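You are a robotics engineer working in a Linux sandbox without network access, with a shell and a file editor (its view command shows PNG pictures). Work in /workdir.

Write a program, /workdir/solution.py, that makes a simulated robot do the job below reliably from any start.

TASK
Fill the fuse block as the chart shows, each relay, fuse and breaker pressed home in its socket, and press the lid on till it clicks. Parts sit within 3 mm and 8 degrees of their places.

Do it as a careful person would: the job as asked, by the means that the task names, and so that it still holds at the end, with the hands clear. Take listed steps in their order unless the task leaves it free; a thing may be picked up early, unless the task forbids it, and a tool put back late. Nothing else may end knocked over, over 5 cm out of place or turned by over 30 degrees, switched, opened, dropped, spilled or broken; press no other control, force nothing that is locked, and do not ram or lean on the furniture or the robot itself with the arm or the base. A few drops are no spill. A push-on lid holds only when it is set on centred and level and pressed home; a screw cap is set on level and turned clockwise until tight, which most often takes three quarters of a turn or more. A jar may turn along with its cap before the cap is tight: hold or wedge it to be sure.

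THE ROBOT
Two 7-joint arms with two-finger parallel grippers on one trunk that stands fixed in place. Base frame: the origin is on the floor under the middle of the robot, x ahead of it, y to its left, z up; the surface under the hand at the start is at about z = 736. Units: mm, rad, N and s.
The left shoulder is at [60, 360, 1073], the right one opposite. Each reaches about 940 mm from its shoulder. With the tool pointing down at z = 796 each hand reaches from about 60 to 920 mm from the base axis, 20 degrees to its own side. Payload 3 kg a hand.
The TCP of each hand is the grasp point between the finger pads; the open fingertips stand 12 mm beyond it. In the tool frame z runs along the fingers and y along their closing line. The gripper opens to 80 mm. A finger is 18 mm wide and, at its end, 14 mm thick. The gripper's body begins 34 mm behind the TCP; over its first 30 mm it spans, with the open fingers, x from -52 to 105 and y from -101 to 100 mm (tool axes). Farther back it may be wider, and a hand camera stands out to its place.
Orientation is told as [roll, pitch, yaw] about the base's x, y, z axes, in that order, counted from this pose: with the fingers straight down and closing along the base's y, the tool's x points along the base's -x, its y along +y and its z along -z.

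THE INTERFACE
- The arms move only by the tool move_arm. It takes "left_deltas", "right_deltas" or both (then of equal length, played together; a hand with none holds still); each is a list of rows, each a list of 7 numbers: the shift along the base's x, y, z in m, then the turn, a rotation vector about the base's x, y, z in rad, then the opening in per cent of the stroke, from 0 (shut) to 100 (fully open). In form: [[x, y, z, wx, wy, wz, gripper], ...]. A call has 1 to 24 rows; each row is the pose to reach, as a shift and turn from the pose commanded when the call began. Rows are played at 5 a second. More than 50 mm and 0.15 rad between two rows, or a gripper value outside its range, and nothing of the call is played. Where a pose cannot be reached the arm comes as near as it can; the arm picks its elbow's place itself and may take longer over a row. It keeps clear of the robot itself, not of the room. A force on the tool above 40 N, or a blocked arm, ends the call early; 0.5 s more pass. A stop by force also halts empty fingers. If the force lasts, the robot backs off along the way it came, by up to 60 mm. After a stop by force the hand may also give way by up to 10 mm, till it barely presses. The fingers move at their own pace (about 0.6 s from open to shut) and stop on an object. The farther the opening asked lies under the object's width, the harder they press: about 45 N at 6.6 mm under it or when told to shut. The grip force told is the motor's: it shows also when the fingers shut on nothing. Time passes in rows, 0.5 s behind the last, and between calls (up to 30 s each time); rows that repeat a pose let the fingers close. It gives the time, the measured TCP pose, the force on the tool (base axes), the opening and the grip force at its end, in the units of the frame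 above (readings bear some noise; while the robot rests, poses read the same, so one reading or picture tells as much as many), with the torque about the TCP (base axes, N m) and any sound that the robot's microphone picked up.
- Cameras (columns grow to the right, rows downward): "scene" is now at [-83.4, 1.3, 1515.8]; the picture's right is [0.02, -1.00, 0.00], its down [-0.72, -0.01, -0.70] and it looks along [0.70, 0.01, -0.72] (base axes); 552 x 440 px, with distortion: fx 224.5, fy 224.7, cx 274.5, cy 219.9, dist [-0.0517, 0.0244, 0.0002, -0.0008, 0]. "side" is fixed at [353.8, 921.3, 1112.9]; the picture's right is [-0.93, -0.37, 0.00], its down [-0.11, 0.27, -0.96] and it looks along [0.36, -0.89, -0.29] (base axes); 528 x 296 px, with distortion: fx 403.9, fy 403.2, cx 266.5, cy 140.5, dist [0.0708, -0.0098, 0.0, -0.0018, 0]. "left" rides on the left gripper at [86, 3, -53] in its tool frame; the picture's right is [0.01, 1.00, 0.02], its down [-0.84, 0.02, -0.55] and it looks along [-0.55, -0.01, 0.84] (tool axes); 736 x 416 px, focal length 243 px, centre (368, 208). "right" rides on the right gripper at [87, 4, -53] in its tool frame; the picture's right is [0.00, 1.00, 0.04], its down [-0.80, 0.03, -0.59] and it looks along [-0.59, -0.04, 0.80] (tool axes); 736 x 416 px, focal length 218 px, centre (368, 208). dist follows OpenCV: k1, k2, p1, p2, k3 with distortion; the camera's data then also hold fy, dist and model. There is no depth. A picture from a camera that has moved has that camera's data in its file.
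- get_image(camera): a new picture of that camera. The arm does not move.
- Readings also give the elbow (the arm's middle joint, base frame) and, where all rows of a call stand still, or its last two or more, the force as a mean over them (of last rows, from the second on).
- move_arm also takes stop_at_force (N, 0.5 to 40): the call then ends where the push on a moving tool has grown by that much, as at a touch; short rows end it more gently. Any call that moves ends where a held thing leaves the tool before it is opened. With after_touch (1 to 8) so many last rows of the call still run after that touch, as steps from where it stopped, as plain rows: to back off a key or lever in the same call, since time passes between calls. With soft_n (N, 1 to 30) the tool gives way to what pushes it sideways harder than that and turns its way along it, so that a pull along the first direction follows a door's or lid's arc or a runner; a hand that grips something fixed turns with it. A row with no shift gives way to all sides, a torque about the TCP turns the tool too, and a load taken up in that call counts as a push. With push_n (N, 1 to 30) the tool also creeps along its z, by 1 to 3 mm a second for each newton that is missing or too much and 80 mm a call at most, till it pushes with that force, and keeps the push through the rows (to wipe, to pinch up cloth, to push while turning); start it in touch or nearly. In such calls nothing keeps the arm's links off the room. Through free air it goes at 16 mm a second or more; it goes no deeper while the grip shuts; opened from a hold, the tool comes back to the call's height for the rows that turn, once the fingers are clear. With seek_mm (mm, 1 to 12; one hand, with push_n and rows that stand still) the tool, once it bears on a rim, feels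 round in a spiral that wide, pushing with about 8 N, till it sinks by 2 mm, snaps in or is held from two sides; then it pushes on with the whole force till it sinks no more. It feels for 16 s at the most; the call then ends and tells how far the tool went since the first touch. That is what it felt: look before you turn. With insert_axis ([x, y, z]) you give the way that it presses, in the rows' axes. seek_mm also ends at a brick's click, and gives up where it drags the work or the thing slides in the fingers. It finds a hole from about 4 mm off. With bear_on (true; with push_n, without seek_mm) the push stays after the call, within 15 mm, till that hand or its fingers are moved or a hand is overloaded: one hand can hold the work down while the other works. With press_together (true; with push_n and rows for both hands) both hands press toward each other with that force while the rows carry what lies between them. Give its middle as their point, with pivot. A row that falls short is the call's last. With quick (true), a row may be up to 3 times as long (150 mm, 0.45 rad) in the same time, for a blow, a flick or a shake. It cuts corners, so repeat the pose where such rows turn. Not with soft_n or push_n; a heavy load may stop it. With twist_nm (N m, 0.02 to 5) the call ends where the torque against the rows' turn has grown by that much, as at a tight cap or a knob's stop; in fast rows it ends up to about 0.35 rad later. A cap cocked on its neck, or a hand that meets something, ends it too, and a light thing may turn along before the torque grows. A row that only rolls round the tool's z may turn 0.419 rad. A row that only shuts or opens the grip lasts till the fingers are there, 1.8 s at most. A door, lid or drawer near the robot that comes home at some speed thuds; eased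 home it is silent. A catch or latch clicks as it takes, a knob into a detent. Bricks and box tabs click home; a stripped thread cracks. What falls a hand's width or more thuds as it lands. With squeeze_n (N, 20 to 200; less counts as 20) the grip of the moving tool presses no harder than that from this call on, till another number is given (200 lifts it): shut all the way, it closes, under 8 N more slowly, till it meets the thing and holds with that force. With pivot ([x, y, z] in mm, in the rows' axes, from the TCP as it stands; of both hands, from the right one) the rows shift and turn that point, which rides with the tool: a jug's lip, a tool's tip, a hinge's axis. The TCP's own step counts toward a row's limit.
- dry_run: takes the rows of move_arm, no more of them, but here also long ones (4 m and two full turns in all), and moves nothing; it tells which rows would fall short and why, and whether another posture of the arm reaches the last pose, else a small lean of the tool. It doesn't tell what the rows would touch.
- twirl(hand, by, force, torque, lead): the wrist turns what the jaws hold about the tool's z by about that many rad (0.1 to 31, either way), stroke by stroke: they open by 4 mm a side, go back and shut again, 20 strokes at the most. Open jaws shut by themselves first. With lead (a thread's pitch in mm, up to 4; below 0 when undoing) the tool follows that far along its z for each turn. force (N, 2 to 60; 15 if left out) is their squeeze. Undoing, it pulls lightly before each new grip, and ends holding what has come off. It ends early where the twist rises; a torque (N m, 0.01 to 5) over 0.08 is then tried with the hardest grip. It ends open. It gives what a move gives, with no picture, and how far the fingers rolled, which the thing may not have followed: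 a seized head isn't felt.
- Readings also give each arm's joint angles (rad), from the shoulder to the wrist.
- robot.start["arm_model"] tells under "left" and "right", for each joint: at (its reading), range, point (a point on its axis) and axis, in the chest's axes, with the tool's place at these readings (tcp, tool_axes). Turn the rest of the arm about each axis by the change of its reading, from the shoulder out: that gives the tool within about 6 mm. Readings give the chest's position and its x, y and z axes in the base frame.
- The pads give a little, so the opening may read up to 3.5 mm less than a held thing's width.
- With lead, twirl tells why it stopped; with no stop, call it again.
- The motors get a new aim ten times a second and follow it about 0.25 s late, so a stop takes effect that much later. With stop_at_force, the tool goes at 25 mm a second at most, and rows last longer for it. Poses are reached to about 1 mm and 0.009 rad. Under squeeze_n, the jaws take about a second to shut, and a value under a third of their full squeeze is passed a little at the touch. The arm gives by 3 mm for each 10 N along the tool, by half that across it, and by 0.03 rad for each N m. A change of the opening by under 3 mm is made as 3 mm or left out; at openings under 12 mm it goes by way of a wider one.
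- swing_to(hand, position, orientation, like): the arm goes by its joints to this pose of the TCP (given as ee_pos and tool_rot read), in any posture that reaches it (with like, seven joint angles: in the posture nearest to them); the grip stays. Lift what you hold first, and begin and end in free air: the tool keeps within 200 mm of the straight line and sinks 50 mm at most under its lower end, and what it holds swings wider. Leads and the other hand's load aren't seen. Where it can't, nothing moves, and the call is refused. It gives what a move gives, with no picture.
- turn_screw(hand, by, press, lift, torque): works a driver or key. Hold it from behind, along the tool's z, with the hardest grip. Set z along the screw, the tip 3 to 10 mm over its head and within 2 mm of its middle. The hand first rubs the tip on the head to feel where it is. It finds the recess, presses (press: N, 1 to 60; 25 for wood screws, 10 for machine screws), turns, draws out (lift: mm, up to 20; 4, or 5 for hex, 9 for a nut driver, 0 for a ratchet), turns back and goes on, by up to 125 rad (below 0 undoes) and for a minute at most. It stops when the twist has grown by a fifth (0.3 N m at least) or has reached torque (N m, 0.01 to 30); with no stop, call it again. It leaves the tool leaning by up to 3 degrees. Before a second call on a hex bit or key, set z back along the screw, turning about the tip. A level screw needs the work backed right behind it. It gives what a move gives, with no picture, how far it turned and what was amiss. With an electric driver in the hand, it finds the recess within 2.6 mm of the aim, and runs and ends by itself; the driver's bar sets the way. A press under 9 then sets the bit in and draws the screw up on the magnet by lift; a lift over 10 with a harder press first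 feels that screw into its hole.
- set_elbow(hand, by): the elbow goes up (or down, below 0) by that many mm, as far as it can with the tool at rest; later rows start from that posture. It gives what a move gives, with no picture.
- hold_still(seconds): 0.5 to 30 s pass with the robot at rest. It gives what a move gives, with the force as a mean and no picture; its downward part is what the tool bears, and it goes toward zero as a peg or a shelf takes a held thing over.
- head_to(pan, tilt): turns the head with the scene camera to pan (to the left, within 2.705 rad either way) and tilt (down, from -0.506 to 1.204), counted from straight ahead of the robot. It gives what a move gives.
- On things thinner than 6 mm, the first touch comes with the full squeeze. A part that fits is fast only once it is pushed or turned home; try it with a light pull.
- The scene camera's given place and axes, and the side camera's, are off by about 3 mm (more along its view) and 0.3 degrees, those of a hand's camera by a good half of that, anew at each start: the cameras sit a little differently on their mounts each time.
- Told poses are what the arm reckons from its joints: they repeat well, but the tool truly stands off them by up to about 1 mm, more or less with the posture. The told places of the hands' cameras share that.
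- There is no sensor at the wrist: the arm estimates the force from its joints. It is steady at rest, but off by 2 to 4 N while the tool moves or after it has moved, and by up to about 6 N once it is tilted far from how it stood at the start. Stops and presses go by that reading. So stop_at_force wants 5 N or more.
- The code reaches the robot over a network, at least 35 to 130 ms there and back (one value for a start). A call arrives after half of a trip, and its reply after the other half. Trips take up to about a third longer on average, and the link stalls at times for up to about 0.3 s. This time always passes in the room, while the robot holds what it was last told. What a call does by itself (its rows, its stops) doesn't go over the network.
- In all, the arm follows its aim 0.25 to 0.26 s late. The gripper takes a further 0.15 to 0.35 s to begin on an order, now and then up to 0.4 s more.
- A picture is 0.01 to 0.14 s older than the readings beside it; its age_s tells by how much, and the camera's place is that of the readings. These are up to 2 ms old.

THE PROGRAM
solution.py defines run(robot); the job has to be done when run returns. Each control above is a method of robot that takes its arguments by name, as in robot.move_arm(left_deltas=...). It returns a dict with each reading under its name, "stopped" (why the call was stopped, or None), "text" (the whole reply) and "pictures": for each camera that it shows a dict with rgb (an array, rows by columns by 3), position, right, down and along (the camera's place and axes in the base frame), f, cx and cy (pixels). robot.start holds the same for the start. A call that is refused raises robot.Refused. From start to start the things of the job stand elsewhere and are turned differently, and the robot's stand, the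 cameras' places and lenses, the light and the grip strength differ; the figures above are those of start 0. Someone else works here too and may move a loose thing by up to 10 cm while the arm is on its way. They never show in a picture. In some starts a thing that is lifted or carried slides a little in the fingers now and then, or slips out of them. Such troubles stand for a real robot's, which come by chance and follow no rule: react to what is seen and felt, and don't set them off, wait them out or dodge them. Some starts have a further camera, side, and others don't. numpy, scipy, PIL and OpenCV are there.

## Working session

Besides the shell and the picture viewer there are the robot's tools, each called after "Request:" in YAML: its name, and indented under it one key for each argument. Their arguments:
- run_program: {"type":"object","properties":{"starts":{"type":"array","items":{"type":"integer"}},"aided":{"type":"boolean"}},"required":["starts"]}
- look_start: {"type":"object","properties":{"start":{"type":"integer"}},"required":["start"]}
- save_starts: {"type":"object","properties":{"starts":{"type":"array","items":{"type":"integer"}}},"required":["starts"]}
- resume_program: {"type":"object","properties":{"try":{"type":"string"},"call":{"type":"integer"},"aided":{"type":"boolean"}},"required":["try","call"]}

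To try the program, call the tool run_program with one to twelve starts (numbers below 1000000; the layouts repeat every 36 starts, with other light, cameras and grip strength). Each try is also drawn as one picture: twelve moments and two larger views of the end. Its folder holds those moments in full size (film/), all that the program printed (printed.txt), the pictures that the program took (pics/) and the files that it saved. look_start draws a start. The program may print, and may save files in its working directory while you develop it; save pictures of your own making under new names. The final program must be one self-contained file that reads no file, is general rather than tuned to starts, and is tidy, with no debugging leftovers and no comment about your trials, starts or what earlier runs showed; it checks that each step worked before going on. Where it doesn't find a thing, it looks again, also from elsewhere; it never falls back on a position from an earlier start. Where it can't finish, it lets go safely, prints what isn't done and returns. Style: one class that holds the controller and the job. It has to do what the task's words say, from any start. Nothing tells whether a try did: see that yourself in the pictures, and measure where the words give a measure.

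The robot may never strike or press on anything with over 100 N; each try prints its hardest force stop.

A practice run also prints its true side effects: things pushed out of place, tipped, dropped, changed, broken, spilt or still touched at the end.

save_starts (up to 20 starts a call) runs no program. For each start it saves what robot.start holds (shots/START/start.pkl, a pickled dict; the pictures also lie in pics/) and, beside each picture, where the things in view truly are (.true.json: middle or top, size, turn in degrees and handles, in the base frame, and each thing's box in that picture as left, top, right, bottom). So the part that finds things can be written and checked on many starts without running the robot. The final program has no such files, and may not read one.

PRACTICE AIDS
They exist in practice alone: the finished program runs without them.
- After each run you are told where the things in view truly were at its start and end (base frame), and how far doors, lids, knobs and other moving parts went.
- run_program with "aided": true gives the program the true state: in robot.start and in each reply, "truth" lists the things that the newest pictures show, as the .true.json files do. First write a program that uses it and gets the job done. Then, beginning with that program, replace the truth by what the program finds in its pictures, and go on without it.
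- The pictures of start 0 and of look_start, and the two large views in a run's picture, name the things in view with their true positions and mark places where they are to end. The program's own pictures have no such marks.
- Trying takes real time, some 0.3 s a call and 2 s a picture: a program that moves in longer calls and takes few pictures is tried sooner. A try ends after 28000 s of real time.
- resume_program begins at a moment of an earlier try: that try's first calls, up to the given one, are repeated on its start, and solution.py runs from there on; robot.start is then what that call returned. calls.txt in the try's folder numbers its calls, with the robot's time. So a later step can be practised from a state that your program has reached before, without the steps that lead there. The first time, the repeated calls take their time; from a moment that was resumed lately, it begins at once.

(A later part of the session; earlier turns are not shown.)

```bash
cd /workdir && cat build.py && cat src/00_head.py src/10_geom.py src/12_things.py
```

```text
# build.py [final] | [dev] | resume RUN CALL 'code'
import sys,glob,base64,zlib
s=''.join(open(f).read() for f in sorted(glob.glob('src/*.py')))
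m=sys.argv[1]
if m!='final':
    s+=open('dbg_tail.py').read()
    if m=='resume':
        d=glob.glob(f'runs/{sys.argv[2]}*')[0]; f=glob.glob(f'{d}/**/s{int(sys.argv[3]):04d}.pkl',recursive=True)[0]
        s+=f"RESUME={base64.b64encode(zlib.compress(open(f,'rb').read()))!r}\nTHEN={sys.argv[4]!r}\n"
    else: s+="RESUME=None\n"
compile(s,'s','exec'); open('solution.py','w').write(s); print(len(s.splitlines()),'lines')
"""Fill a fuse block as its chart shows, then press the lid on.

The loose parts lie on their sides. One hand picks a part up by its edges and offers it to the
other, which takes it from the top and presses it into its socket until it snaps. Lengths are in
mm and angles in rad; a pose is a 4 x 4 matrix in the base frame.
"""
from itertools import product
from types import SimpleNamespace as Record

import cv2
import numpy as np
from scipy import ndimage
from scipy.optimize import least_squares
from scipy.spatial.transform import Rotation

HANDS = ("left", "right")
OTHER = {"left": "right", "right": "left"}
SIDE = {"left": 1, "right": -1}
DEG = np.pi / 180
UP = np.array([0.0, 0.0, 1.0])
TOOL_DOWN = np.diag([-1.0, 1.0, -1.0, 1.0])
STROKE = 80.0
FINGERTIP = 12.0
HOVER = 100.0
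ROUGH_TABLE_HEIGHT = 738.0
TOUCH, LIGHT_PUSH, HARD_PUSH, STEADY_PULL = 6.0, 18.0, 37.0, 28.0
MOST_STEPS = 120
# The viewing distance of each look over the table, and how far it aims beside the usual places.
SURVEYS = [(250, 0), (300, 0), (200, 40), (220, -50), (280, 70), (180, -20)]
# Where to feel for a socket, in steps across and along the closing line.
SEARCH = [(0, 0), (1, 0), (-1, 0), (0, 1), (0, -1)]


def shift(x=0.0, y=0.0, z=0.0):
    """Translation; arrays give a stack of poses."""
    offset = np.stack(np.broadcast_arrays(x, y, z), -1)
    pose = np.tile(np.eye(4), offset.shape[:-1] + (1, 1))
    pose[..., :3, 3] = offset
    return pose


def turn(x=0.0, y=0.0, z=0.0):
    """Rotation by a rotation vector; arrays give a stack of poses."""
    vector = np.stack(np.broadcast_arrays(x, y, z), -1)
    pose = np.tile(np.eye(4), vector.shape[:-1] + (1, 1))
    matrices = Rotation.from_rotvec(vector.reshape(-1, 3)).as_matrix()
    pose[..., :3, :3] = matrices.reshape(vector.shape + (3,))
    return pose


def facing(yaw=0.0, pitch=0.0):
    """The tool pointing down, pitched about its closing line and then turned about the vertical."""
    return turn(z=yaw) @ turn(y=pitch) @ TOOL_DOWN


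def inverse(pose):
    return np.linalg.inv(pose)


def apply(pose, points):
    """Points (n, 3) of a pose's own frame, in the outer frame."""
    return points @ np.swapaxes(pose[..., :3, :3], -1, -2) + pose[..., None, :3, 3]


def place(pose):
    return pose[..., :3, 3]


def length(vectors):
    return np.linalg.norm(vectors, axis=-1)


def unit(vectors):
    return vectors / (length(vectors)[..., None] + 1e-12)


def rotation_between(start, goal):
    relative = goal[..., :3, :3] @ np.swapaxes(start[..., :3, :3], -1, -2)
    return Rotation.from_matrix(relative).as_rotvec()


def heading(vector):
    return np.arctan2(vector[..., 1], vector[..., 0])


def grid(*axes):
    """All combinations of the axes' values, one flat array for each axis."""
    return [values.ravel() for values in np.meshgrid(*axes, indexing="ij")]


def stretch(scale):
    return np.diag([scale, scale, scale, 1.0])


def box(x, y, z):
    """The map of the cube from -1 to 1 onto a box. A side is a range, or half a centred size."""
    sides = np.array([side if np.ndim(side) else (-side, side) for side in (x, y, z)])
    return shift(*sides.mean(1)) @ np.diag([*np.ptp(sides, axis=1) / 2, 1])


def lowest(boxes):
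    """Height of the lowest corner among some boxes."""
    return (boxes[..., 2, 3] - np.abs(boxes[..., 2, :3]).sum(-1)).min(-1)


def gap(first, second):
    """Distance between pairs of boxes along their best separating axis; below zero in overlap."""
    edges = np.concatenate([first[:, :3, :3], second[:, :3, :3]], 2)
    rows = np.swapaxes(edges, 1, 2)
    crossed = np.cross(rows[:, :3, None], rows[:, None, 3:]).reshape(-1, 9, 3)
    axes = unit(np.concatenate([rows, crossed + 1e-6], 1))
    apart = np.abs(axes @ (place(first) - place(second))[..., None])[..., 0]
    return (apart - np.abs(axes @ edges).sum(2)).max(1)


def clearance(bodies, obstacles, enough=30.0):
    """Least distance from the obstacles for each of a stack of bodies, all made of boxes."""
    if len(bodies) > 1 and bodies.size * len(obstacles) > 1e6:
        halves = np.array_split(bodies, 2)
        return np.concatenate([clearance(half, obstacles, enough) for half in halves])
    reach = np.abs(bodies[..., None, :3, :3]).sum(-1) + np.abs(obstacles[:, :3, :3]).sum(-1)
    gaps = (np.abs(place(bodies)[..., None, :] - place(obstacles)) - reach).max(-1)
    near = np.nonzero(gaps < enough)
    gaps[near] = gap(bodies[near[:-1]], obstacles[near[-1]])
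    return gaps.min((-1, -2), initial=enough)


def hidden(eyes, points, boxes):
    """Whether any of the boxes stands in the line of sight from an eye to a point."""
    blocked = np.zeros(np.broadcast_shapes(eyes.shape, points.shape)[:-1], bool)
    for to_cube in inverse(boxes):
        start = apply(to_cube, eyes)
        way = apply(to_cube, points) - start + 1e-9
        enter = ((-np.sign(way) - start) / way).max(-1)
        leave = ((np.sign(way) - start) / way).min(-1)
        blocked |= np.maximum(enter, 0) < np.minimum(leave, 1)
    return blocked


def covered(points, boxes):
    """Which points lie in or under any of the boxes."""
    return hidden(points + 60 * UP, points - 2 * UP, boxes)


def project(view, points):
    """Pixel coordinates of points; what lies behind the camera lands far outside."""
    local = (points - place(view.camera)) @ view.camera[:3, :3]
    return view.centre + view.focal * local[..., :2] / np.maximum(local[..., 2:], 1e-3)


def sample(image, pixels, interpolation=cv2.INTER_LINEAR):
    """Values of an image at a two-dimensional array of pixel coordinates."""
    return cv2.remap(image, pixels.astype(np.float32), None, interpolation)


# What the job's things look like at nominal size; their true size is measured from the block.
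BLACK, GREY, COLOURED = range(3)
WORK_AREA = box(375, 600, (-1, 0))
BLOCK_HEIGHT = 42.0
BLOCK_BOXES = np.array([  # housing, ears, bolt heads and the two cable glands
    box(73, 103, (0, BLOCK_HEIGHT)), box(14, 126, (0, 5)), box(7, 122, (0, 10)),
    box((0, 92), (60, 80), (0, 26)), box((0, 100), (-64, -38), (0, 29))])
HOLDER_BOXES = {"left": box(43, 94, (0, 18)), "right": box(39, 94, (0, 18))}
LID_BOXES = np.array([box(72.5, 102.5, 21.2), box(6.6, 34, (21.2, 34.5))])
LID_OVERLAP = 8.6
BREAKER_PLATE = box(5.25, 14.8, (-13.15, -9))
UNEXPLORED = np.array([  # the room that things may take up, until they have been seen
    box(450, 650, (0, 70)), box((200, 600), 450, (0, 140)), box((260, 600), 450, (140, 340))])
CHART_BOX = box(144, 199, (-120, 2))
CHART_HEIGHT = 252.0
CHART_ZOOM = 1.555
SOCKETS = [("large relay", x, 74.0) for x in (44.0, 0.0, -44.0)] + [
    (style, x, y) for style, y in (("small relay", 26.0), ("fuse", -28.0), ("fuse", -76.0))
    for x in (46.5, 15.5, -15.5, -46.5)]
# Half sizes of a socket's printed outline, of its cell on the chart and of the frame round a slot.
STYLES = {
    "large relay": Record(outline=(16, 16), cell=(25, 25), frame=(1.6, 3.5), slot=(8.0, 7.75)),
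    "small relay": Record(outline=(10, 13), cell=(17.5, 22), frame=(1.6, 2.35), slot=(4.05, 4.45)),
    "fuse": Record(outline=(13, 17.9), cell=(13.5, 30), frame=(1.45, 4.9), slot=(0.0, 8.35)),
}
# Socket style, paint, size of the body, size of a pin and the lean when lying on the broad side.
PARTS = {
    "large relay": ("large relay", BLACK, (27.6, 27.6, 24.8), (1.0, 5.8, 10.3), 0.0),
    "small relay": ("small relay", GREY, (14.6, 22.5, 24.8), (1.0, 3.3, 9.8), 0.0),
    "breaker": ("fuse", GREY, (9.6, 28.2, 26.3), (1.0, 8.5, 12.7), 1 * DEG),
    "fuse": ("fuse", COLOURED, (7.5, 29.0, 21.5), (1.0, 8.4, 12.7), -3 * DEG),
}


def make_shape(boxes, paint, spacing, **details):
    """A body with further boxes on it, and sample points along their edges and inside them."""
    edges, inner = [], []
    for index, solid in enumerate(boxes):
        half = np.diag(solid)[:3]
        for axis, first, second in product(range(3), (-1, 1), (-1, 1)):
            along, one, two = np.roll(np.eye(3), -axis, 0) * [[1], [first], [second]]
            count = round(2 * half[axis] / spacing + 0.2)
            edges += [(place(solid) + half * (one + two + along * ((2 * step + 1) / count - 1)),
                       along * 2 * half[axis] / count, one, two, index) for step in range(count)]
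        spread = [(0, 0, -0.5), (0, 0, 0.2)] if index else list(product((-0.6, 0.6), repeat=3))
        inner += list(apply(solid, np.array(spread)))
    points, steps, one, two, index = map(np.array, zip(*edges))
    return Record(boxes=np.array(boxes), half=np.diag(boxes[0])[:3], paint=paint, steps=steps,
                  points=np.vstack([points, inner]), faces=(one, two),
                  on_body=np.r_[index == 0, np.arange(len(inner)) < 8], **details)


def make_part(name, scale):
    """A part upright round the middle of its body.

    From above it is gripped at the yaw that leaves the fingers room between its neighbours.
    """
    style, paint, body, pin, lean = PARTS[name]
    slots = sorted(set(product(*[(-offset, offset) for offset in STYLES[style].slot])))
    boxes = [box(*np.divide(body, 2))] + [
        shift(x, y, -(body[2] + pin[2]) / 2) @ box(*np.divide(pin, 2)) for x, y in slots]
    boxes = stretch(scale) @ (boxes + [BREAKER_PLATE] * (name == "breaker"))
    return make_shape(boxes, paint, 6, name=name, handle=boxes[0], travel=scale * pin[2],
                      grip_yaw=np.pi / 2 * (style == "fuse"), lean=lean)


def make_lid(scale):
    boxes = stretch(scale) @ LID_BOXES
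    return make_shape(boxes, BLACK, 22, name="lid", handle=boxes[1], travel=scale * LID_OVERLAP,
                      grip_yaw=np.pi / 2)


def make_chart(scale):
    cells = [shift(CHART_ZOOM * x, CHART_ZOOM * y) @ box(*STYLES[style].cell, (0.1, 0.3))
             for style, x, y in SOCKETS]
    return make_shape(stretch(scale) @ [box(141, 196, (-2, 0)), *cells], None, 40, scale=scale)


def top_grips(shape, pitches):
    """Tool poses in a thing's frame from which it can be pressed home, the best first."""
    top, height = shape.handle[2, 3] + shape.handle[2, 2], 2 * shape.handle[2, 2]
    pitch, depth, flip = grid(pitches, (min(14, height - 1.5), 9), (0, np.pi))
    tips = FINGERTIP * np.cos(pitch) + 9 * np.abs(np.sin(pitch))
    return shift(z=top - depth + tips) @ facing(shape.grip_yaw + flip, pitch)


def side_grips(shape):
    """Tool poses in a part's frame that leave its top free for the other hand."""
    pitch, yaw = grid(np.array([-100, -110, -120]) * DEG, np.arange(4) * np.pi / 2)
    under_fingers = np.minimum(0.5, 2 * shape.half[2] - 18.5 + 8.5 * np.cos(pitch))
    height = np.where(np.abs(np.sin(yaw)) > 0.5, 4.5, under_fingers)
    return shift(z=height - shape.half[2]) @ facing(shape.grip_yaw + yaw, pitch)


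def carrying_grips(shape):
    """Sets of tool poses in a thing's frame from which it can be moved.

    A part is best gripped across its axis, so that it can be laid on its side.
    """
    if shape.name == "lid":
        return [top_grips(shape, np.arange(-30, 41, 10) * DEG)]
    x, z, pitch, yaw = grid((0, 7, -7), (0, 7, -7, 16, -16), np.arange(-180, 180, 10) * DEG,
                            np.arange(4) * np.pi / 2)
    grips, across = shift(z=z) @ facing(yaw, pitch) @ shift(x), np.abs(np.sin(pitch)) > 0.6
    return [grips[across & (x == 0) & (np.abs(z) < 10)], grips[~across & (z * np.cos(pitch) > -8)]]


def grip_width(shape, grips):
    return 2 * np.abs(grips[..., :3, 1]) @ np.diag(shape.handle)[:3]


def boxes_of(things):
    return np.reshape([solid for thing in things for solid in thing.pose @ thing.shape.boxes],
                      (-1, 4, 4))


def shapes_of(things):
    return list({thing.shape.name: thing.shape for thing in things}.values())


def body_gap(thing, boxes):
    """Distance of a thing's body from some boxes; below zero in overlap."""
    return clearance(boxes_of([thing])[None, :1], boxes, 500)[0]
```

```bash
cd /workdir && cat src/20_vision.py src/25_class.py src/30_motion.py
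```

```text
# ---------------------------------------------------------------------- finding the block's print

def beyond(x, y, half):
    """How far points lie outside a rectangle round the origin; below zero inside it."""
    return np.maximum(np.abs(x) - half[0], np.abs(y) - half[1])


def socket_print(style, x, y, line):
    to_frame = np.abs(beyond(np.abs(x) - style.slot[0], np.abs(y) - style.slot[1], style.frame))
    to_line = np.minimum(np.abs(beyond(x, y, style.outline)), to_frame + 0.8 * line)
    return np.float32(np.exp(-0.5 * (to_line / line) ** 2))


def lattice(half_x, half_y, pitch):
    """Coordinates of a raster round the origin, with x along its rows."""
    rows, columns = int(half_x / pitch), int(half_y / pitch)
    return np.mgrid[-rows:rows + 1, -columns:columns + 1] * pitch


def flatten(view, image, plane, x, y):
    """What an image shows at a raster of points on a plane."""
    return sample(image, project(view, apply(plane, np.stack([x, y, 0 * x], -1))))


def match_pattern(flat, pattern, plane, pitch, yaws, scales):
    """The best correlation of a turned and scaled pattern with a raster on a plane."""
    size = np.array(pattern.shape)
    matches = []
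    for yaw, scale in product(yaws, scales):
        rotation = turn(z=yaw)[:2, :2]
        half = (np.abs(rotation) @ size * scale / 2).astype(int)
        offsets = np.moveaxis(lattice(*half, 1), 0, -1) @ rotation / scale
        template = sample(np.float32(pattern - pattern.mean()), (offsets + size // 2)[..., ::-1])
        scores = cv2.matchTemplate(flat, template, cv2.TM_CCOEFF_NORMED)
        peak = np.unravel_index(scores.argmax(), scores.shape) + half - np.array(flat.shape) // 2
        matches.append(Record(score=scores.max(), scale=scale,
                              pose=plane @ shift(*peak * pitch) @ turn(z=yaw)))
    return best_of(matches)


def find_print(view):
    """The rough pose and scale of the block's top in one view."""
    pitch = 1.5
    plane = shift(670, 0, ROUGH_TABLE_HEIGHT + BLOCK_HEIGHT)
    flat = flatten(view, view.grey, plane, *lattice(250, 520, pitch))
    lines = np.minimum(cv2.morphologyEx(np.log(flat + 20), cv2.MORPH_TOPHAT, np.ones((5, 5))), 0.4)
    x, y = lattice(66, 97, pitch)
    pattern = sum(socket_print(STYLES[style], x - a, y - b, 1.4) for style, a, b in SOCKETS)
    return match_pattern(lines, pattern, plane, pitch,
                         np.arange(-30, 31, 3) * DEG, np.arange(0.82, 1.19, 0.03))


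def sight_sockets(view, block, scale):
    """The sockets that a view shows near where they are expected: nominal places and pixels."""
    pitch, slack = 1 / 3, 21
    places, pixels = [], []
    for style, x, y in SOCKETS:
        half = np.ceil(STYLES[style].outline) + 2.1
        plane = block @ stretch(scale) @ shift(x, y)
        flat = flatten(view, view.grey, plane, *lattice(*half + slack * pitch, pitch))
        template = socket_print(STYLES[style], *lattice(*half, pitch), 0.6)
        scores = cv2.matchTemplate(flat, template, cv2.TM_CCOEFF_NORMED)
        if scores.max() > 0.55:
            peak = ndimage.center_of_mass(np.maximum(scores - 0.85 * scores.max(), 0))
            places.append((x, y, 0))
            pixels.append(project(view, place(plane @ shift(*np.subtract(peak, slack) * pitch))))
    return np.reshape(places, (-1, 3)), np.reshape(pixels, (-1, 2))


# ---------------------------------------------------------------------- fitting shapes to views

CLEAR_MATCH = 0.47
# The moves that a fit may try, one to a row: a shift and a turn in the base's axes.
FREE = np.diag([1.5, 1.5, 1.5, 0.1, 0.1, 0.1])
LEVEL = FREE[[0, 1, 5]]
# Upright, on the broad side, on the narrow side and on the head.
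ATTITUDES = turn(x=[0, 0, np.pi / 2, np.pi], y=[0, np.pi / 2, 0, 0])
TILTS = (-0.37, 0, 0.37)
QUARTER_TURNS = turn(*Rotation.create_group("O").as_rotvec().T)


def best_of(matches):
    return max(matches, key=lambda match: match.score)


def doubtful(thing):
    """Whether a thing is known only from a poor match."""
    return thing.score is not None and thing.score < CLEAR_MATCH


def develop(view, neutral):
    """Add maps of colour, paint and edge direction to a view, given the colour of a mid grey."""
    red, green, blue = cv2.split(cv2.GaussianBlur(np.float32(view.rgb / neutral), (0, 0), 0.7))
    light, brightest = (red + green + blue) / 3, np.maximum(np.maximum(red, green), blue)
    opposed = np.dstack([0.6 * light, red - (green + blue) / 2, 0.87 * (green - blue)])
    tint = opposed[..., 1:] / (brightest[..., None] + 0.15)
    unprinted = cv2.morphologyEx(light, cv2.MORPH_OPEN, np.ones((7, 7)))
    view.colour = np.dstack([tint, 0.2 * np.log(unprinted + 0.15)])
    vivid = length(tint)
    plain = np.clip(2 - 2.4 * vivid / np.clip(np.percentile(vivid, 75), 0.2, 0.55), 0, 1)
    dark = np.clip(4 - 5.5 * brightest, 0, 1)
    unlike_wood = np.maximum(-tint[..., 0], 0)
    view.paints = [dark, plain * (1 - dark), np.clip(5 * (vivid + unlike_wood) - 1.5, 0, 1)]
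    across, down = (cv2.Scharr(opposed, -1, *order) / 32 for order in ((1, 0), (0, 1)))
    strongest = cv2.dilate((across ** 2 + down ** 2).sum(2), np.ones((3, 3)))
    doubled_angle = np.dstack([(across ** 2 - down ** 2).sum(2), 2 * (across * down).sum(2)])
    edges = doubled_angle / (strongest[..., None] + 0.02 ** 2)
    view.edges = [cv2.GaussianBlur(edges, (0, 0), blur) * blur for blur in (3.0, 1.4)] + [edges]


def against_block(view):
    """A view in which black and grey only count where they differ from the block's mid grey."""
    lighter = 20 * view.colour[..., 2] - 0.55
    plain = view.paints[BLACK] + view.paints[GREY]
    paints = [np.clip(plain * (0.4 + sign * lighter), 0, 1) for sign in (-1, 1)]
    paints = [cv2.blur(paint, (5, 5)) for paint in paints + [view.paints[COLOURED]]]
    return Record(**{**vars(view), "paints": paints})


def discord(part, views):
    """How much the views differ on a part's upper face. Where there is none, they differ much."""
    body = max(boxes_of([part])[0] @ QUARTER_TURNS, key=lambda solid: unit(solid[:3, 2])[2])
    across = np.linspace(-0.7, 0.7, 9)
    face = apply(body, np.stack(grid(across, across, [1]), -1))[None]
    looks = np.log([sample(view.grey, project(view, face))[0] + 30 for view in views])
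    return (looks - looks.mean(1, keepdims=True)).std(0).mean()


def agreement(shape, poses, views, sharpness=2):
    """How well a shape at each of a stack of poses explains the views, from about 0 to 1."""
    count = len(shape.steps)
    body = shape.on_body[:count]
    total = 0
    for view in views:
        to_camera = np.float32(inverse(view.camera) @ poses)
        eyes = -place(to_camera)[:, None] @ to_camera[:, :3, :3]
        local = apply(to_camera, np.float32(shape.points))
        rays = local[..., :2] / np.maximum(local[..., 2:], 1)
        pixels = np.float32(view.centre) + np.float32(view.focal) * rays
        shown = np.ones(rays.shape[:2], bool)
        shown[:, ~shape.on_body] = ~hidden(eyes, shape.points[~shape.on_body], shape.boxes[:1])

        steps = np.float32(shape.steps) @ np.swapaxes(to_camera[:, :3, :3], 1, 2)
        u, v = np.moveaxis(steps[..., :2] - rays[:, :count] * steps[..., 2:], -1, 0)
        size = np.hypot(u, v) + 1e-6
        cosine, sine = np.moveaxis(sample(view.edges[sharpness], pixels[:, :count]), -1, 0)
        edge = (cosine * (v * v - u * u) - 2 * sine * u * v) / size ** 2
        one, two = (eyes[:, 0] @ normal.T > (normal * shape.points[:count]).sum(1)
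                    for normal in shape.faces)
        outline, crease = one ^ two, one & two & body
        weight = size * shown[:, :count] * (outline * np.where(body, 1, 0.5) + 0.2 * crease)
        total += (edge * weight).sum(1) / weight.sum(1)

        if shape.paint is not None:
            paint = sample(view.paints[shape.paint], pixels[:, count:])[:, :8]
            metal, pins = sample(view.paints[GREY], pixels[:, count:])[:, 8:], shown[:, count + 8:]
            total += 0.4 * (paint.mean(1) - 1) + 0.15 * (metal * pins).sum(1) / (pins.sum(1) + 1)
    return total / len(views)


def polish(shape, poses, views, freedom, rounds):
    """Improve each of a few poses by ever smaller trial moves."""
    chance = np.random.default_rng(0)
    for size, sharpness in rounds:
        moves = size * chance.normal(size=(8 * len(freedom), len(freedom))) @ freedom
        moves[0] = 0
        trials = turn(*moves[:, 3:].T * 20 / length(shape.half)) @ poses[:, None]
        trials[..., :3, 3] = place(poses)[:, None] + moves[:, :3]
        scores = agreement(shape, trials.reshape(-1, 4, 4), views, sharpness)
        scores = scores.reshape(len(poses), -1)
        poses = trials[np.arange(len(poses)), scores.argmax(1)]
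    order = np.argsort(-scores.max(1))
    return poses[order], scores.max()


def fit(shape, guesses, views, freedom):
    """The best match of a shape near any of a stack of poses."""
    guesses = guesses.reshape(-1, 4, 4)
    batches = np.array_split(guesses, len(guesses) // 1000 + 1)
    scores = np.concatenate([agreement(shape, batch, views, 0) for batch in batches])
    poses = guesses[np.argsort(-scores)[:200]]
    bodies = poses @ shape.boxes[0]
    alike = length(bodies[:, None] - bodies).max(-1) < 6
    poses = poses[~np.tril(alike, -1).any(1)][:20]
    poses, _ = polish(shape, poses, views, freedom, [(1.5, 1), (1, 1), (0.6, 1), (0.3, 2)])
    lengthwise = shift(*np.outer(poses[0, :2, 2], (4, -4))) @ poses[0]
    poses, score = polish(shape, np.concatenate([poses[:4], lengthwise]), views, freedom,
                          [(0.5 * 0.72 ** n, 2) for n in range(7)])
    return Record(shape=shape, pose=poses[0], score=score)


def find_chart(views, ground):
    """The pose and scale of the chart's face, which leans back from the table behind the block."""
    pitch = 4
    x, y = lattice(135, 190, pitch)
    pattern = -sum(beyond(x - CHART_ZOOM * a, y - CHART_ZOOM * b, STYLES[style].cell) < 0
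                   for style, a, b in SOCKETS)
    guesses = []
    for view, yaw in product(views, np.arange(-32, 33, 4) * DEG):
        plane = ground @ shift(320, 0, CHART_HEIGHT / 2) @ turn(z=yaw) @ turn(y=-60 * DEG)
        flat = flatten(view, np.float32(view.rgb.min(2)), plane, *lattice(350, 700, pitch))
        guess = match_pattern(flat, pattern, plane, pitch, [0], np.geomspace(0.6, 1.8, 45))
        eye, ray = place(view.camera), place(guess.pose) - place(view.camera)
        to_table = (eye[2] - ground[2, 3]) / (guess.scale * CHART_HEIGHT / 2 - ray[2])
        guess.pose[:3, 3], guess.scale = eye + to_table * ray, to_table * guess.scale
        guesses.append(guess)
    guess = best_of(guesses)
    x, y, yaw = grid(np.arange(-24, 25, 8), np.arange(-16, 17, 8), np.arange(-6, 7, 3) * DEG)
    matches = []
    for scale in guess.scale * np.linspace(0.95, 1.05, 7):
        poses = turn(z=yaw) @ guess.pose
        poses[:, :3, 3] = place(shift(x, y, (scale - guess.scale) * CHART_HEIGHT / 2) @ guess.pose)
        matches.append(fit(make_chart(scale), poses, views, 2 * LEVEL))
    return best_of(matches)


def resting_poses(shape, spot, reach, pitch, attitudes):
    """Poses in which a shape may rest on a level surface near a spot on it."""
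    steps = np.arange(-reach, reach + 1, pitch)
    x, y, yaw = grid(steps, steps, np.arange(0, 2 * np.pi, 1.3 * pitch / length(shape.half)))
    around = (shift(*spot) @ shift(x, y) @ turn(z=yaw))[np.hypot(x, y) < 1.15 * reach]
    return around[:, None] @ shift(z=-lowest(attitudes[:, None] @ shape.boxes)) @ attitudes


def clarity(view, points, solids):
    """How much of a view a level patch at each point fills: nothing where it is out of sight."""
    pixels = project(view, points)
    toward = place(view.camera) - points
    share = toward[..., 2] * (250 / length(toward)) ** 3 / 250
    seen = (pixels > 8).all(-1) & (pixels < view.limit).all(-1) & (share > 0.15)
    seen[seen] = ~hidden(place(view.camera)[None], points[seen], solids)
    return share * seen


def top_points(solid, pitch):
    """A raster of points on the top of a box, away from its edges."""
    half = length(solid[:3, :2].T)
    x, y = lattice(*half - 5, pitch)
    return apply(solid, np.stack([x / half[0], y / half[1], np.ones(x.shape)], -1))


def oddness(views, points, solids):
    """For a raster of points, the share of the views in which each differs from most others.

    On a vivid surface a change of hue counts most, since shadows change the rest.
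    """
    odd, total = np.zeros(points.shape[:2]), 0.05
    for view in views:
        weight = clarity(view, points, solids)
        if np.count_nonzero(weight) > 150:
            colours = sample(view.colour, project(view, points))
            usual = np.median(colours[weight > 0], 0)
            vivid = length(usual[:2])
            change = (colours - usual * (0.95, 0.95, 1)) @ turn(z=heading(usual))[:3, :3]
            odd += weight * (length(change * (1, 1 + 3 * vivid, 1)) > 0.05 + 0.22 * vivid)
            total += weight
    return odd / total


def tint_at(views, points):
    """The typical tint at some points: a vector whose direction is the hue."""
    return np.median([sample(view.colour, project(view, points[None]))[0, :, :2]
                      for view in views], (0, 1))


class FuseBlockJob:
    """The robot's controller and the job. A step that goes wrong raises a RuntimeError."""

    def __init__(self, robot):
        self.robot = robot
        self.state = robot.start
        self.arms = robot.start["arm_model"]
        self.chest = shift(*robot.start["chest position"])
        self.chest[:3, :3] = np.transpose(robot.start["chest axes"])
        self.asked_opening = dict.fromkeys(HANDS, STROKE)
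        self.held = dict.fromkeys(HANDS)
        self.arm_offset = {hand: np.zeros(3) for hand in HANDS}
        self.mount_error = {hand: np.eye(4) for hand in HANDS}
        self.neutral = {}
        self.first_views = [self.make_view(hand, robot.start["pictures"][hand]) for hand in HANDS]
        self.mount = {view.hand: inverse(self.pose(view.hand)) @ view.camera
                      for view in self.first_views}
        self.ground, self.scale = shift(z=ROUGH_TABLE_HEIGHT), 1.0
        self.fixtures = np.empty((0, 4, 4))
        self.surfaces, self.sockets, self.parts, self.lids, self.setbacks = [], [], [], [], []
        self.spare_views, self.rim, self.snapped = [], None, False
        self.chance = np.random.default_rng(0)

    # ------------------------------------------------------------------ kinematics

    def pose(self, hand):
        """The tool's measured pose, corrected for the offset between the arms."""
        attitude = np.eye(4)
        attitude[:3, :3] = Rotation.from_euler("xyz", self.state[hand + "_tool_rot"]).as_matrix()
        return shift(*(self.state[hand + "_ee_pos"] + self.arm_offset[hand])) @ attitude @ TOOL_DOWN

    def joints(self, hand):
        return np.array(self.state[hand + "_joint angles"])

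    def opening(self, hand):
        return self.state[hand + "_opening"]

    def shoulder(self, hand):
        return apply(self.chest, np.array(self.arms[hand]["point"]))[0]

    def forward(self, hand, joints):
        """Tool poses, joint axes and joint points for a stack of joint angles."""
        arm = self.arms[hand]
        frame = np.tile(self.chest, (len(joints), 1, 1))
        axes, points = [], []
        for axis, point, angle in zip(arm["axis"], np.array(arm["point"]), (joints - arm["at"]).T):
            axes.append(frame[:, :3, :3] @ axis)
            points.append(frame[:, :3, :3] @ point + place(frame))
            step = turn(*np.outer(axis, angle))
            step[:, :3, 3] = point - step[:, :3, :3] @ point
            frame = frame @ step
        tool = shift(*arm["tcp"])
        tool[:3, :3] = np.transpose(arm["tool_axes"])
        return frame @ tool, np.stack(axes, 1), np.stack(points, 1)

    def solve(self, hand, goals, seeds=None, margin=0.12):
        """Elbow-up joint angles for a stack of poses, and which of them are reached."""
        low, high = np.transpose(self.arms[hand]["range"]) + [[margin], [-margin]]
        low[3] = 0.55 + margin
        low[2], high[2] = -0.9, 0.9
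        if seeds is None:
            bearing = heading(place(goals) - self.shoulder(hand))
            yaw = np.arctan2(-goals[:, 0, 1] - goals[:, 1, 0], goals[:, 1, 1] - goals[:, 0, 0])
            gap = (low[6] + high[6]) / 2 - np.pi
            joints = np.tile([0.0, 0.3, 0.0, 1.9, 0.0, 0.9, 0.0], (len(goals), 1))
            joints[:, 0] = -SIDE[hand] * bearing
            joints[:, 6] = (SIDE[hand] * (yaw - bearing) - gap) % (2 * np.pi) + gap
        else:
            joints = np.broadcast_to(seeds, (len(goals), 7))
        for step in range(30):
            poses, axes, points = self.forward(hand, joints)
            error = np.hstack([(place(goals) - place(poses)) / 300, rotation_between(poses, goals)])
            reached = np.abs(error).max(1) < 1e-3
            settling = seeds is None and step < 12
            if reached.all() and not settling:
                break
            levers = np.cross(axes, place(poses)[:, None] - points) / 300
            columns = np.concatenate([levers, axes], 2)
            pull = joints * [0, 0, -0.4 * settling, 0, 0, 0, 0]
            free = np.ones(joints.shape, bool)
            for _ in range(2):
                active = columns * free[..., None]
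                jacobian = np.swapaxes(active, 1, 2)
                rest = error[..., None] - jacobian @ pull[..., None]
                weights = np.linalg.solve(jacobian @ active + 3e-4 * np.eye(6), rest)
                change = pull + (active @ weights)[..., 0]
                free = ~((joints >= high) & (change > 0) | (joints <= low) & (change < 0))
            change /= np.maximum(1, np.abs(change).max(1, keepdims=True) / 0.4)
            joints = np.clip(joints + change, low, high)
        return joints, reached

    # ------------------------------------------------------------------ motion

    def move(self, hand, goal=None, opening=None, step=45.0, rest=0, **options):
        """Go straight to a pose, so many mm a row. Returns whether nothing stopped the move."""
        if opening is not None:
            self.asked_opening[hand] = float(np.clip(opening, 0, STROKE))
        while True:
            start = self.pose(hand)
            end = start if goal is None else goal
            way, twist = place(end) - place(start), rotation_between(start, end)
            count = int(max(length(way) / step, length(twist) / 0.14)) + 1
            shares = [*np.arange(1, count + 1) / count, *[1.0] * rest]
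            percent = 100 * self.asked_opening[hand] / STROKE
            rows = [np.r_[way * share / 1000, twist * share, percent].tolist() for share in shares]
            self.state = self.robot.move_arm(**{hand + "_deltas": rows[:24]}, **options)
            self.snapped |= "snap" in str(self.state.get("heard"))
            if self.state["stopped"] or any("out of reach" in key for key in self.state):
                return False
            if count <= 24:
                return True

    def swing(self, hand, goal, joints):
        """Go by the joints to a pose in the given posture."""
        angles = Rotation.from_matrix((goal @ TOOL_DOWN)[:3, :3]).as_euler("xyz")
        try:
            self.state = self.robot.swing_to(
                hand=hand, position=(place(goal) - self.arm_offset[hand]).tolist(),
                orientation=angles.tolist(), like=joints.tolist())
        except self.robot.Refused:
            return False
        return not self.state["stopped"]

    def travel(self, hand, goal, joints):
        """Swing to a pose: directly if that way is free, else drawn in and high over the table."""
        start = self.joints(hand)
        path = self.forward(hand, np.linspace(start, joints, 40))[0]
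        boxes = path[:, None] @ self.body(hand)
        room = np.minimum(clearance(boxes, self.obstacles(hand)), lowest(boxes) - self.ground[2, 3])
        if room.min() >= min(12, room[0] - 2, room[-1] - 2) and self.swing(hand, goal, joints):
            return
        for end in (self.joints(hand), joints):
            self.check_grip(hand)
            drawn_in = np.array([end[0], 0, 0, 2.3, 0, 0.84, end[6]])
            self.swing(hand, self.forward(hand, drawn_in[None])[0][0], drawn_in)
        self.check_grip(hand)
        arrived = self.swing(hand, goal, joints)
        self.check_grip(hand)
        if not arrived:
            raise RuntimeError(f"the {hand} hand did not get through")

    def carry(self, hand, goal, joints):
        """Take a held thing to a pose, low and slowly. It is turned round in front of the block."""
        height = max(self.pose(hand)[2, 3], goal[2, 3])
        postures = self.solve(hand, shift(self.front(), 0, [height] * 2) @ TOOL_DOWN)[0]
        postures[:, 6] = self.joints(hand)[6], joints[6]
        before, after = self.forward(hand, postures)[0]
        for pose in (before, after, goal):
            arrived = (pose is after and self.swing(hand, after, postures[1])
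                       or self.move(hand, pose, step=30))
            self.check_grip(hand)
            if self.state["stopped"] or pose is goal and not arrived:
                raise RuntimeError(f"the {hand} hand did not get through")

    def front(self):
        """How far ahead of the robot the middle between the table's edge and the block lies."""
        forward = self.ground[:3, 0]
        return (place(self.ground) @ forward - 180) / forward[0]

    def go(self, hand, goals, costs):
        """Travel to the cheapest of some poses in free air."""
        way = self.choose(hand, goals, costs, self.body(hand), self.obstacles(hand), 20, np.eye(4))
        if not way:
            raise RuntimeError(f"the {hand} hand has no free pose")
        self.travel(hand, way.goal, way.joints)

    def park(self, hand):
        goal = shift(380, SIDE[hand] * 430, 980) @ TOOL_DOWN
        if length(place(self.pose(hand)) - place(goal)) > 10:
            self.travel(hand, goal, self.solve(hand, goal[None])[0][0])

    def nearest_hands(self, point):
        return sorted(HANDS, key=lambda hand: length(self.shoulder(hand) - point))

    def rise(self, hand, height=HOVER):
        self.move(hand, shift(z=height) @ self.pose(hand))

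    def check_grip(self, hand):
        """Raise if what the hand held has left its fingers, and note where to look for it."""
        held = self.held[hand]
        if held and self.opening(hand) < held.width - 5:
            self.held[hand] = None
            below = shift(*place(self.pose(hand))[:2], self.ground[2, 3] + 20)
            below[2, 3] += BLOCK_HEIGHT * covered(place(below)[None], self.solids())[0]
            self.leave(held.shape, below)
            raise RuntimeError(f"the {held.shape.name} slipped out of the {hand} hand")

    def leave(self, shape, pose):
        """Note a thing that has not been looked at since it was handled."""
        things = self.lids if shape.name == "lid" else self.parts
        things.append(Record(shape=shape, pose=pose, score=None))
```

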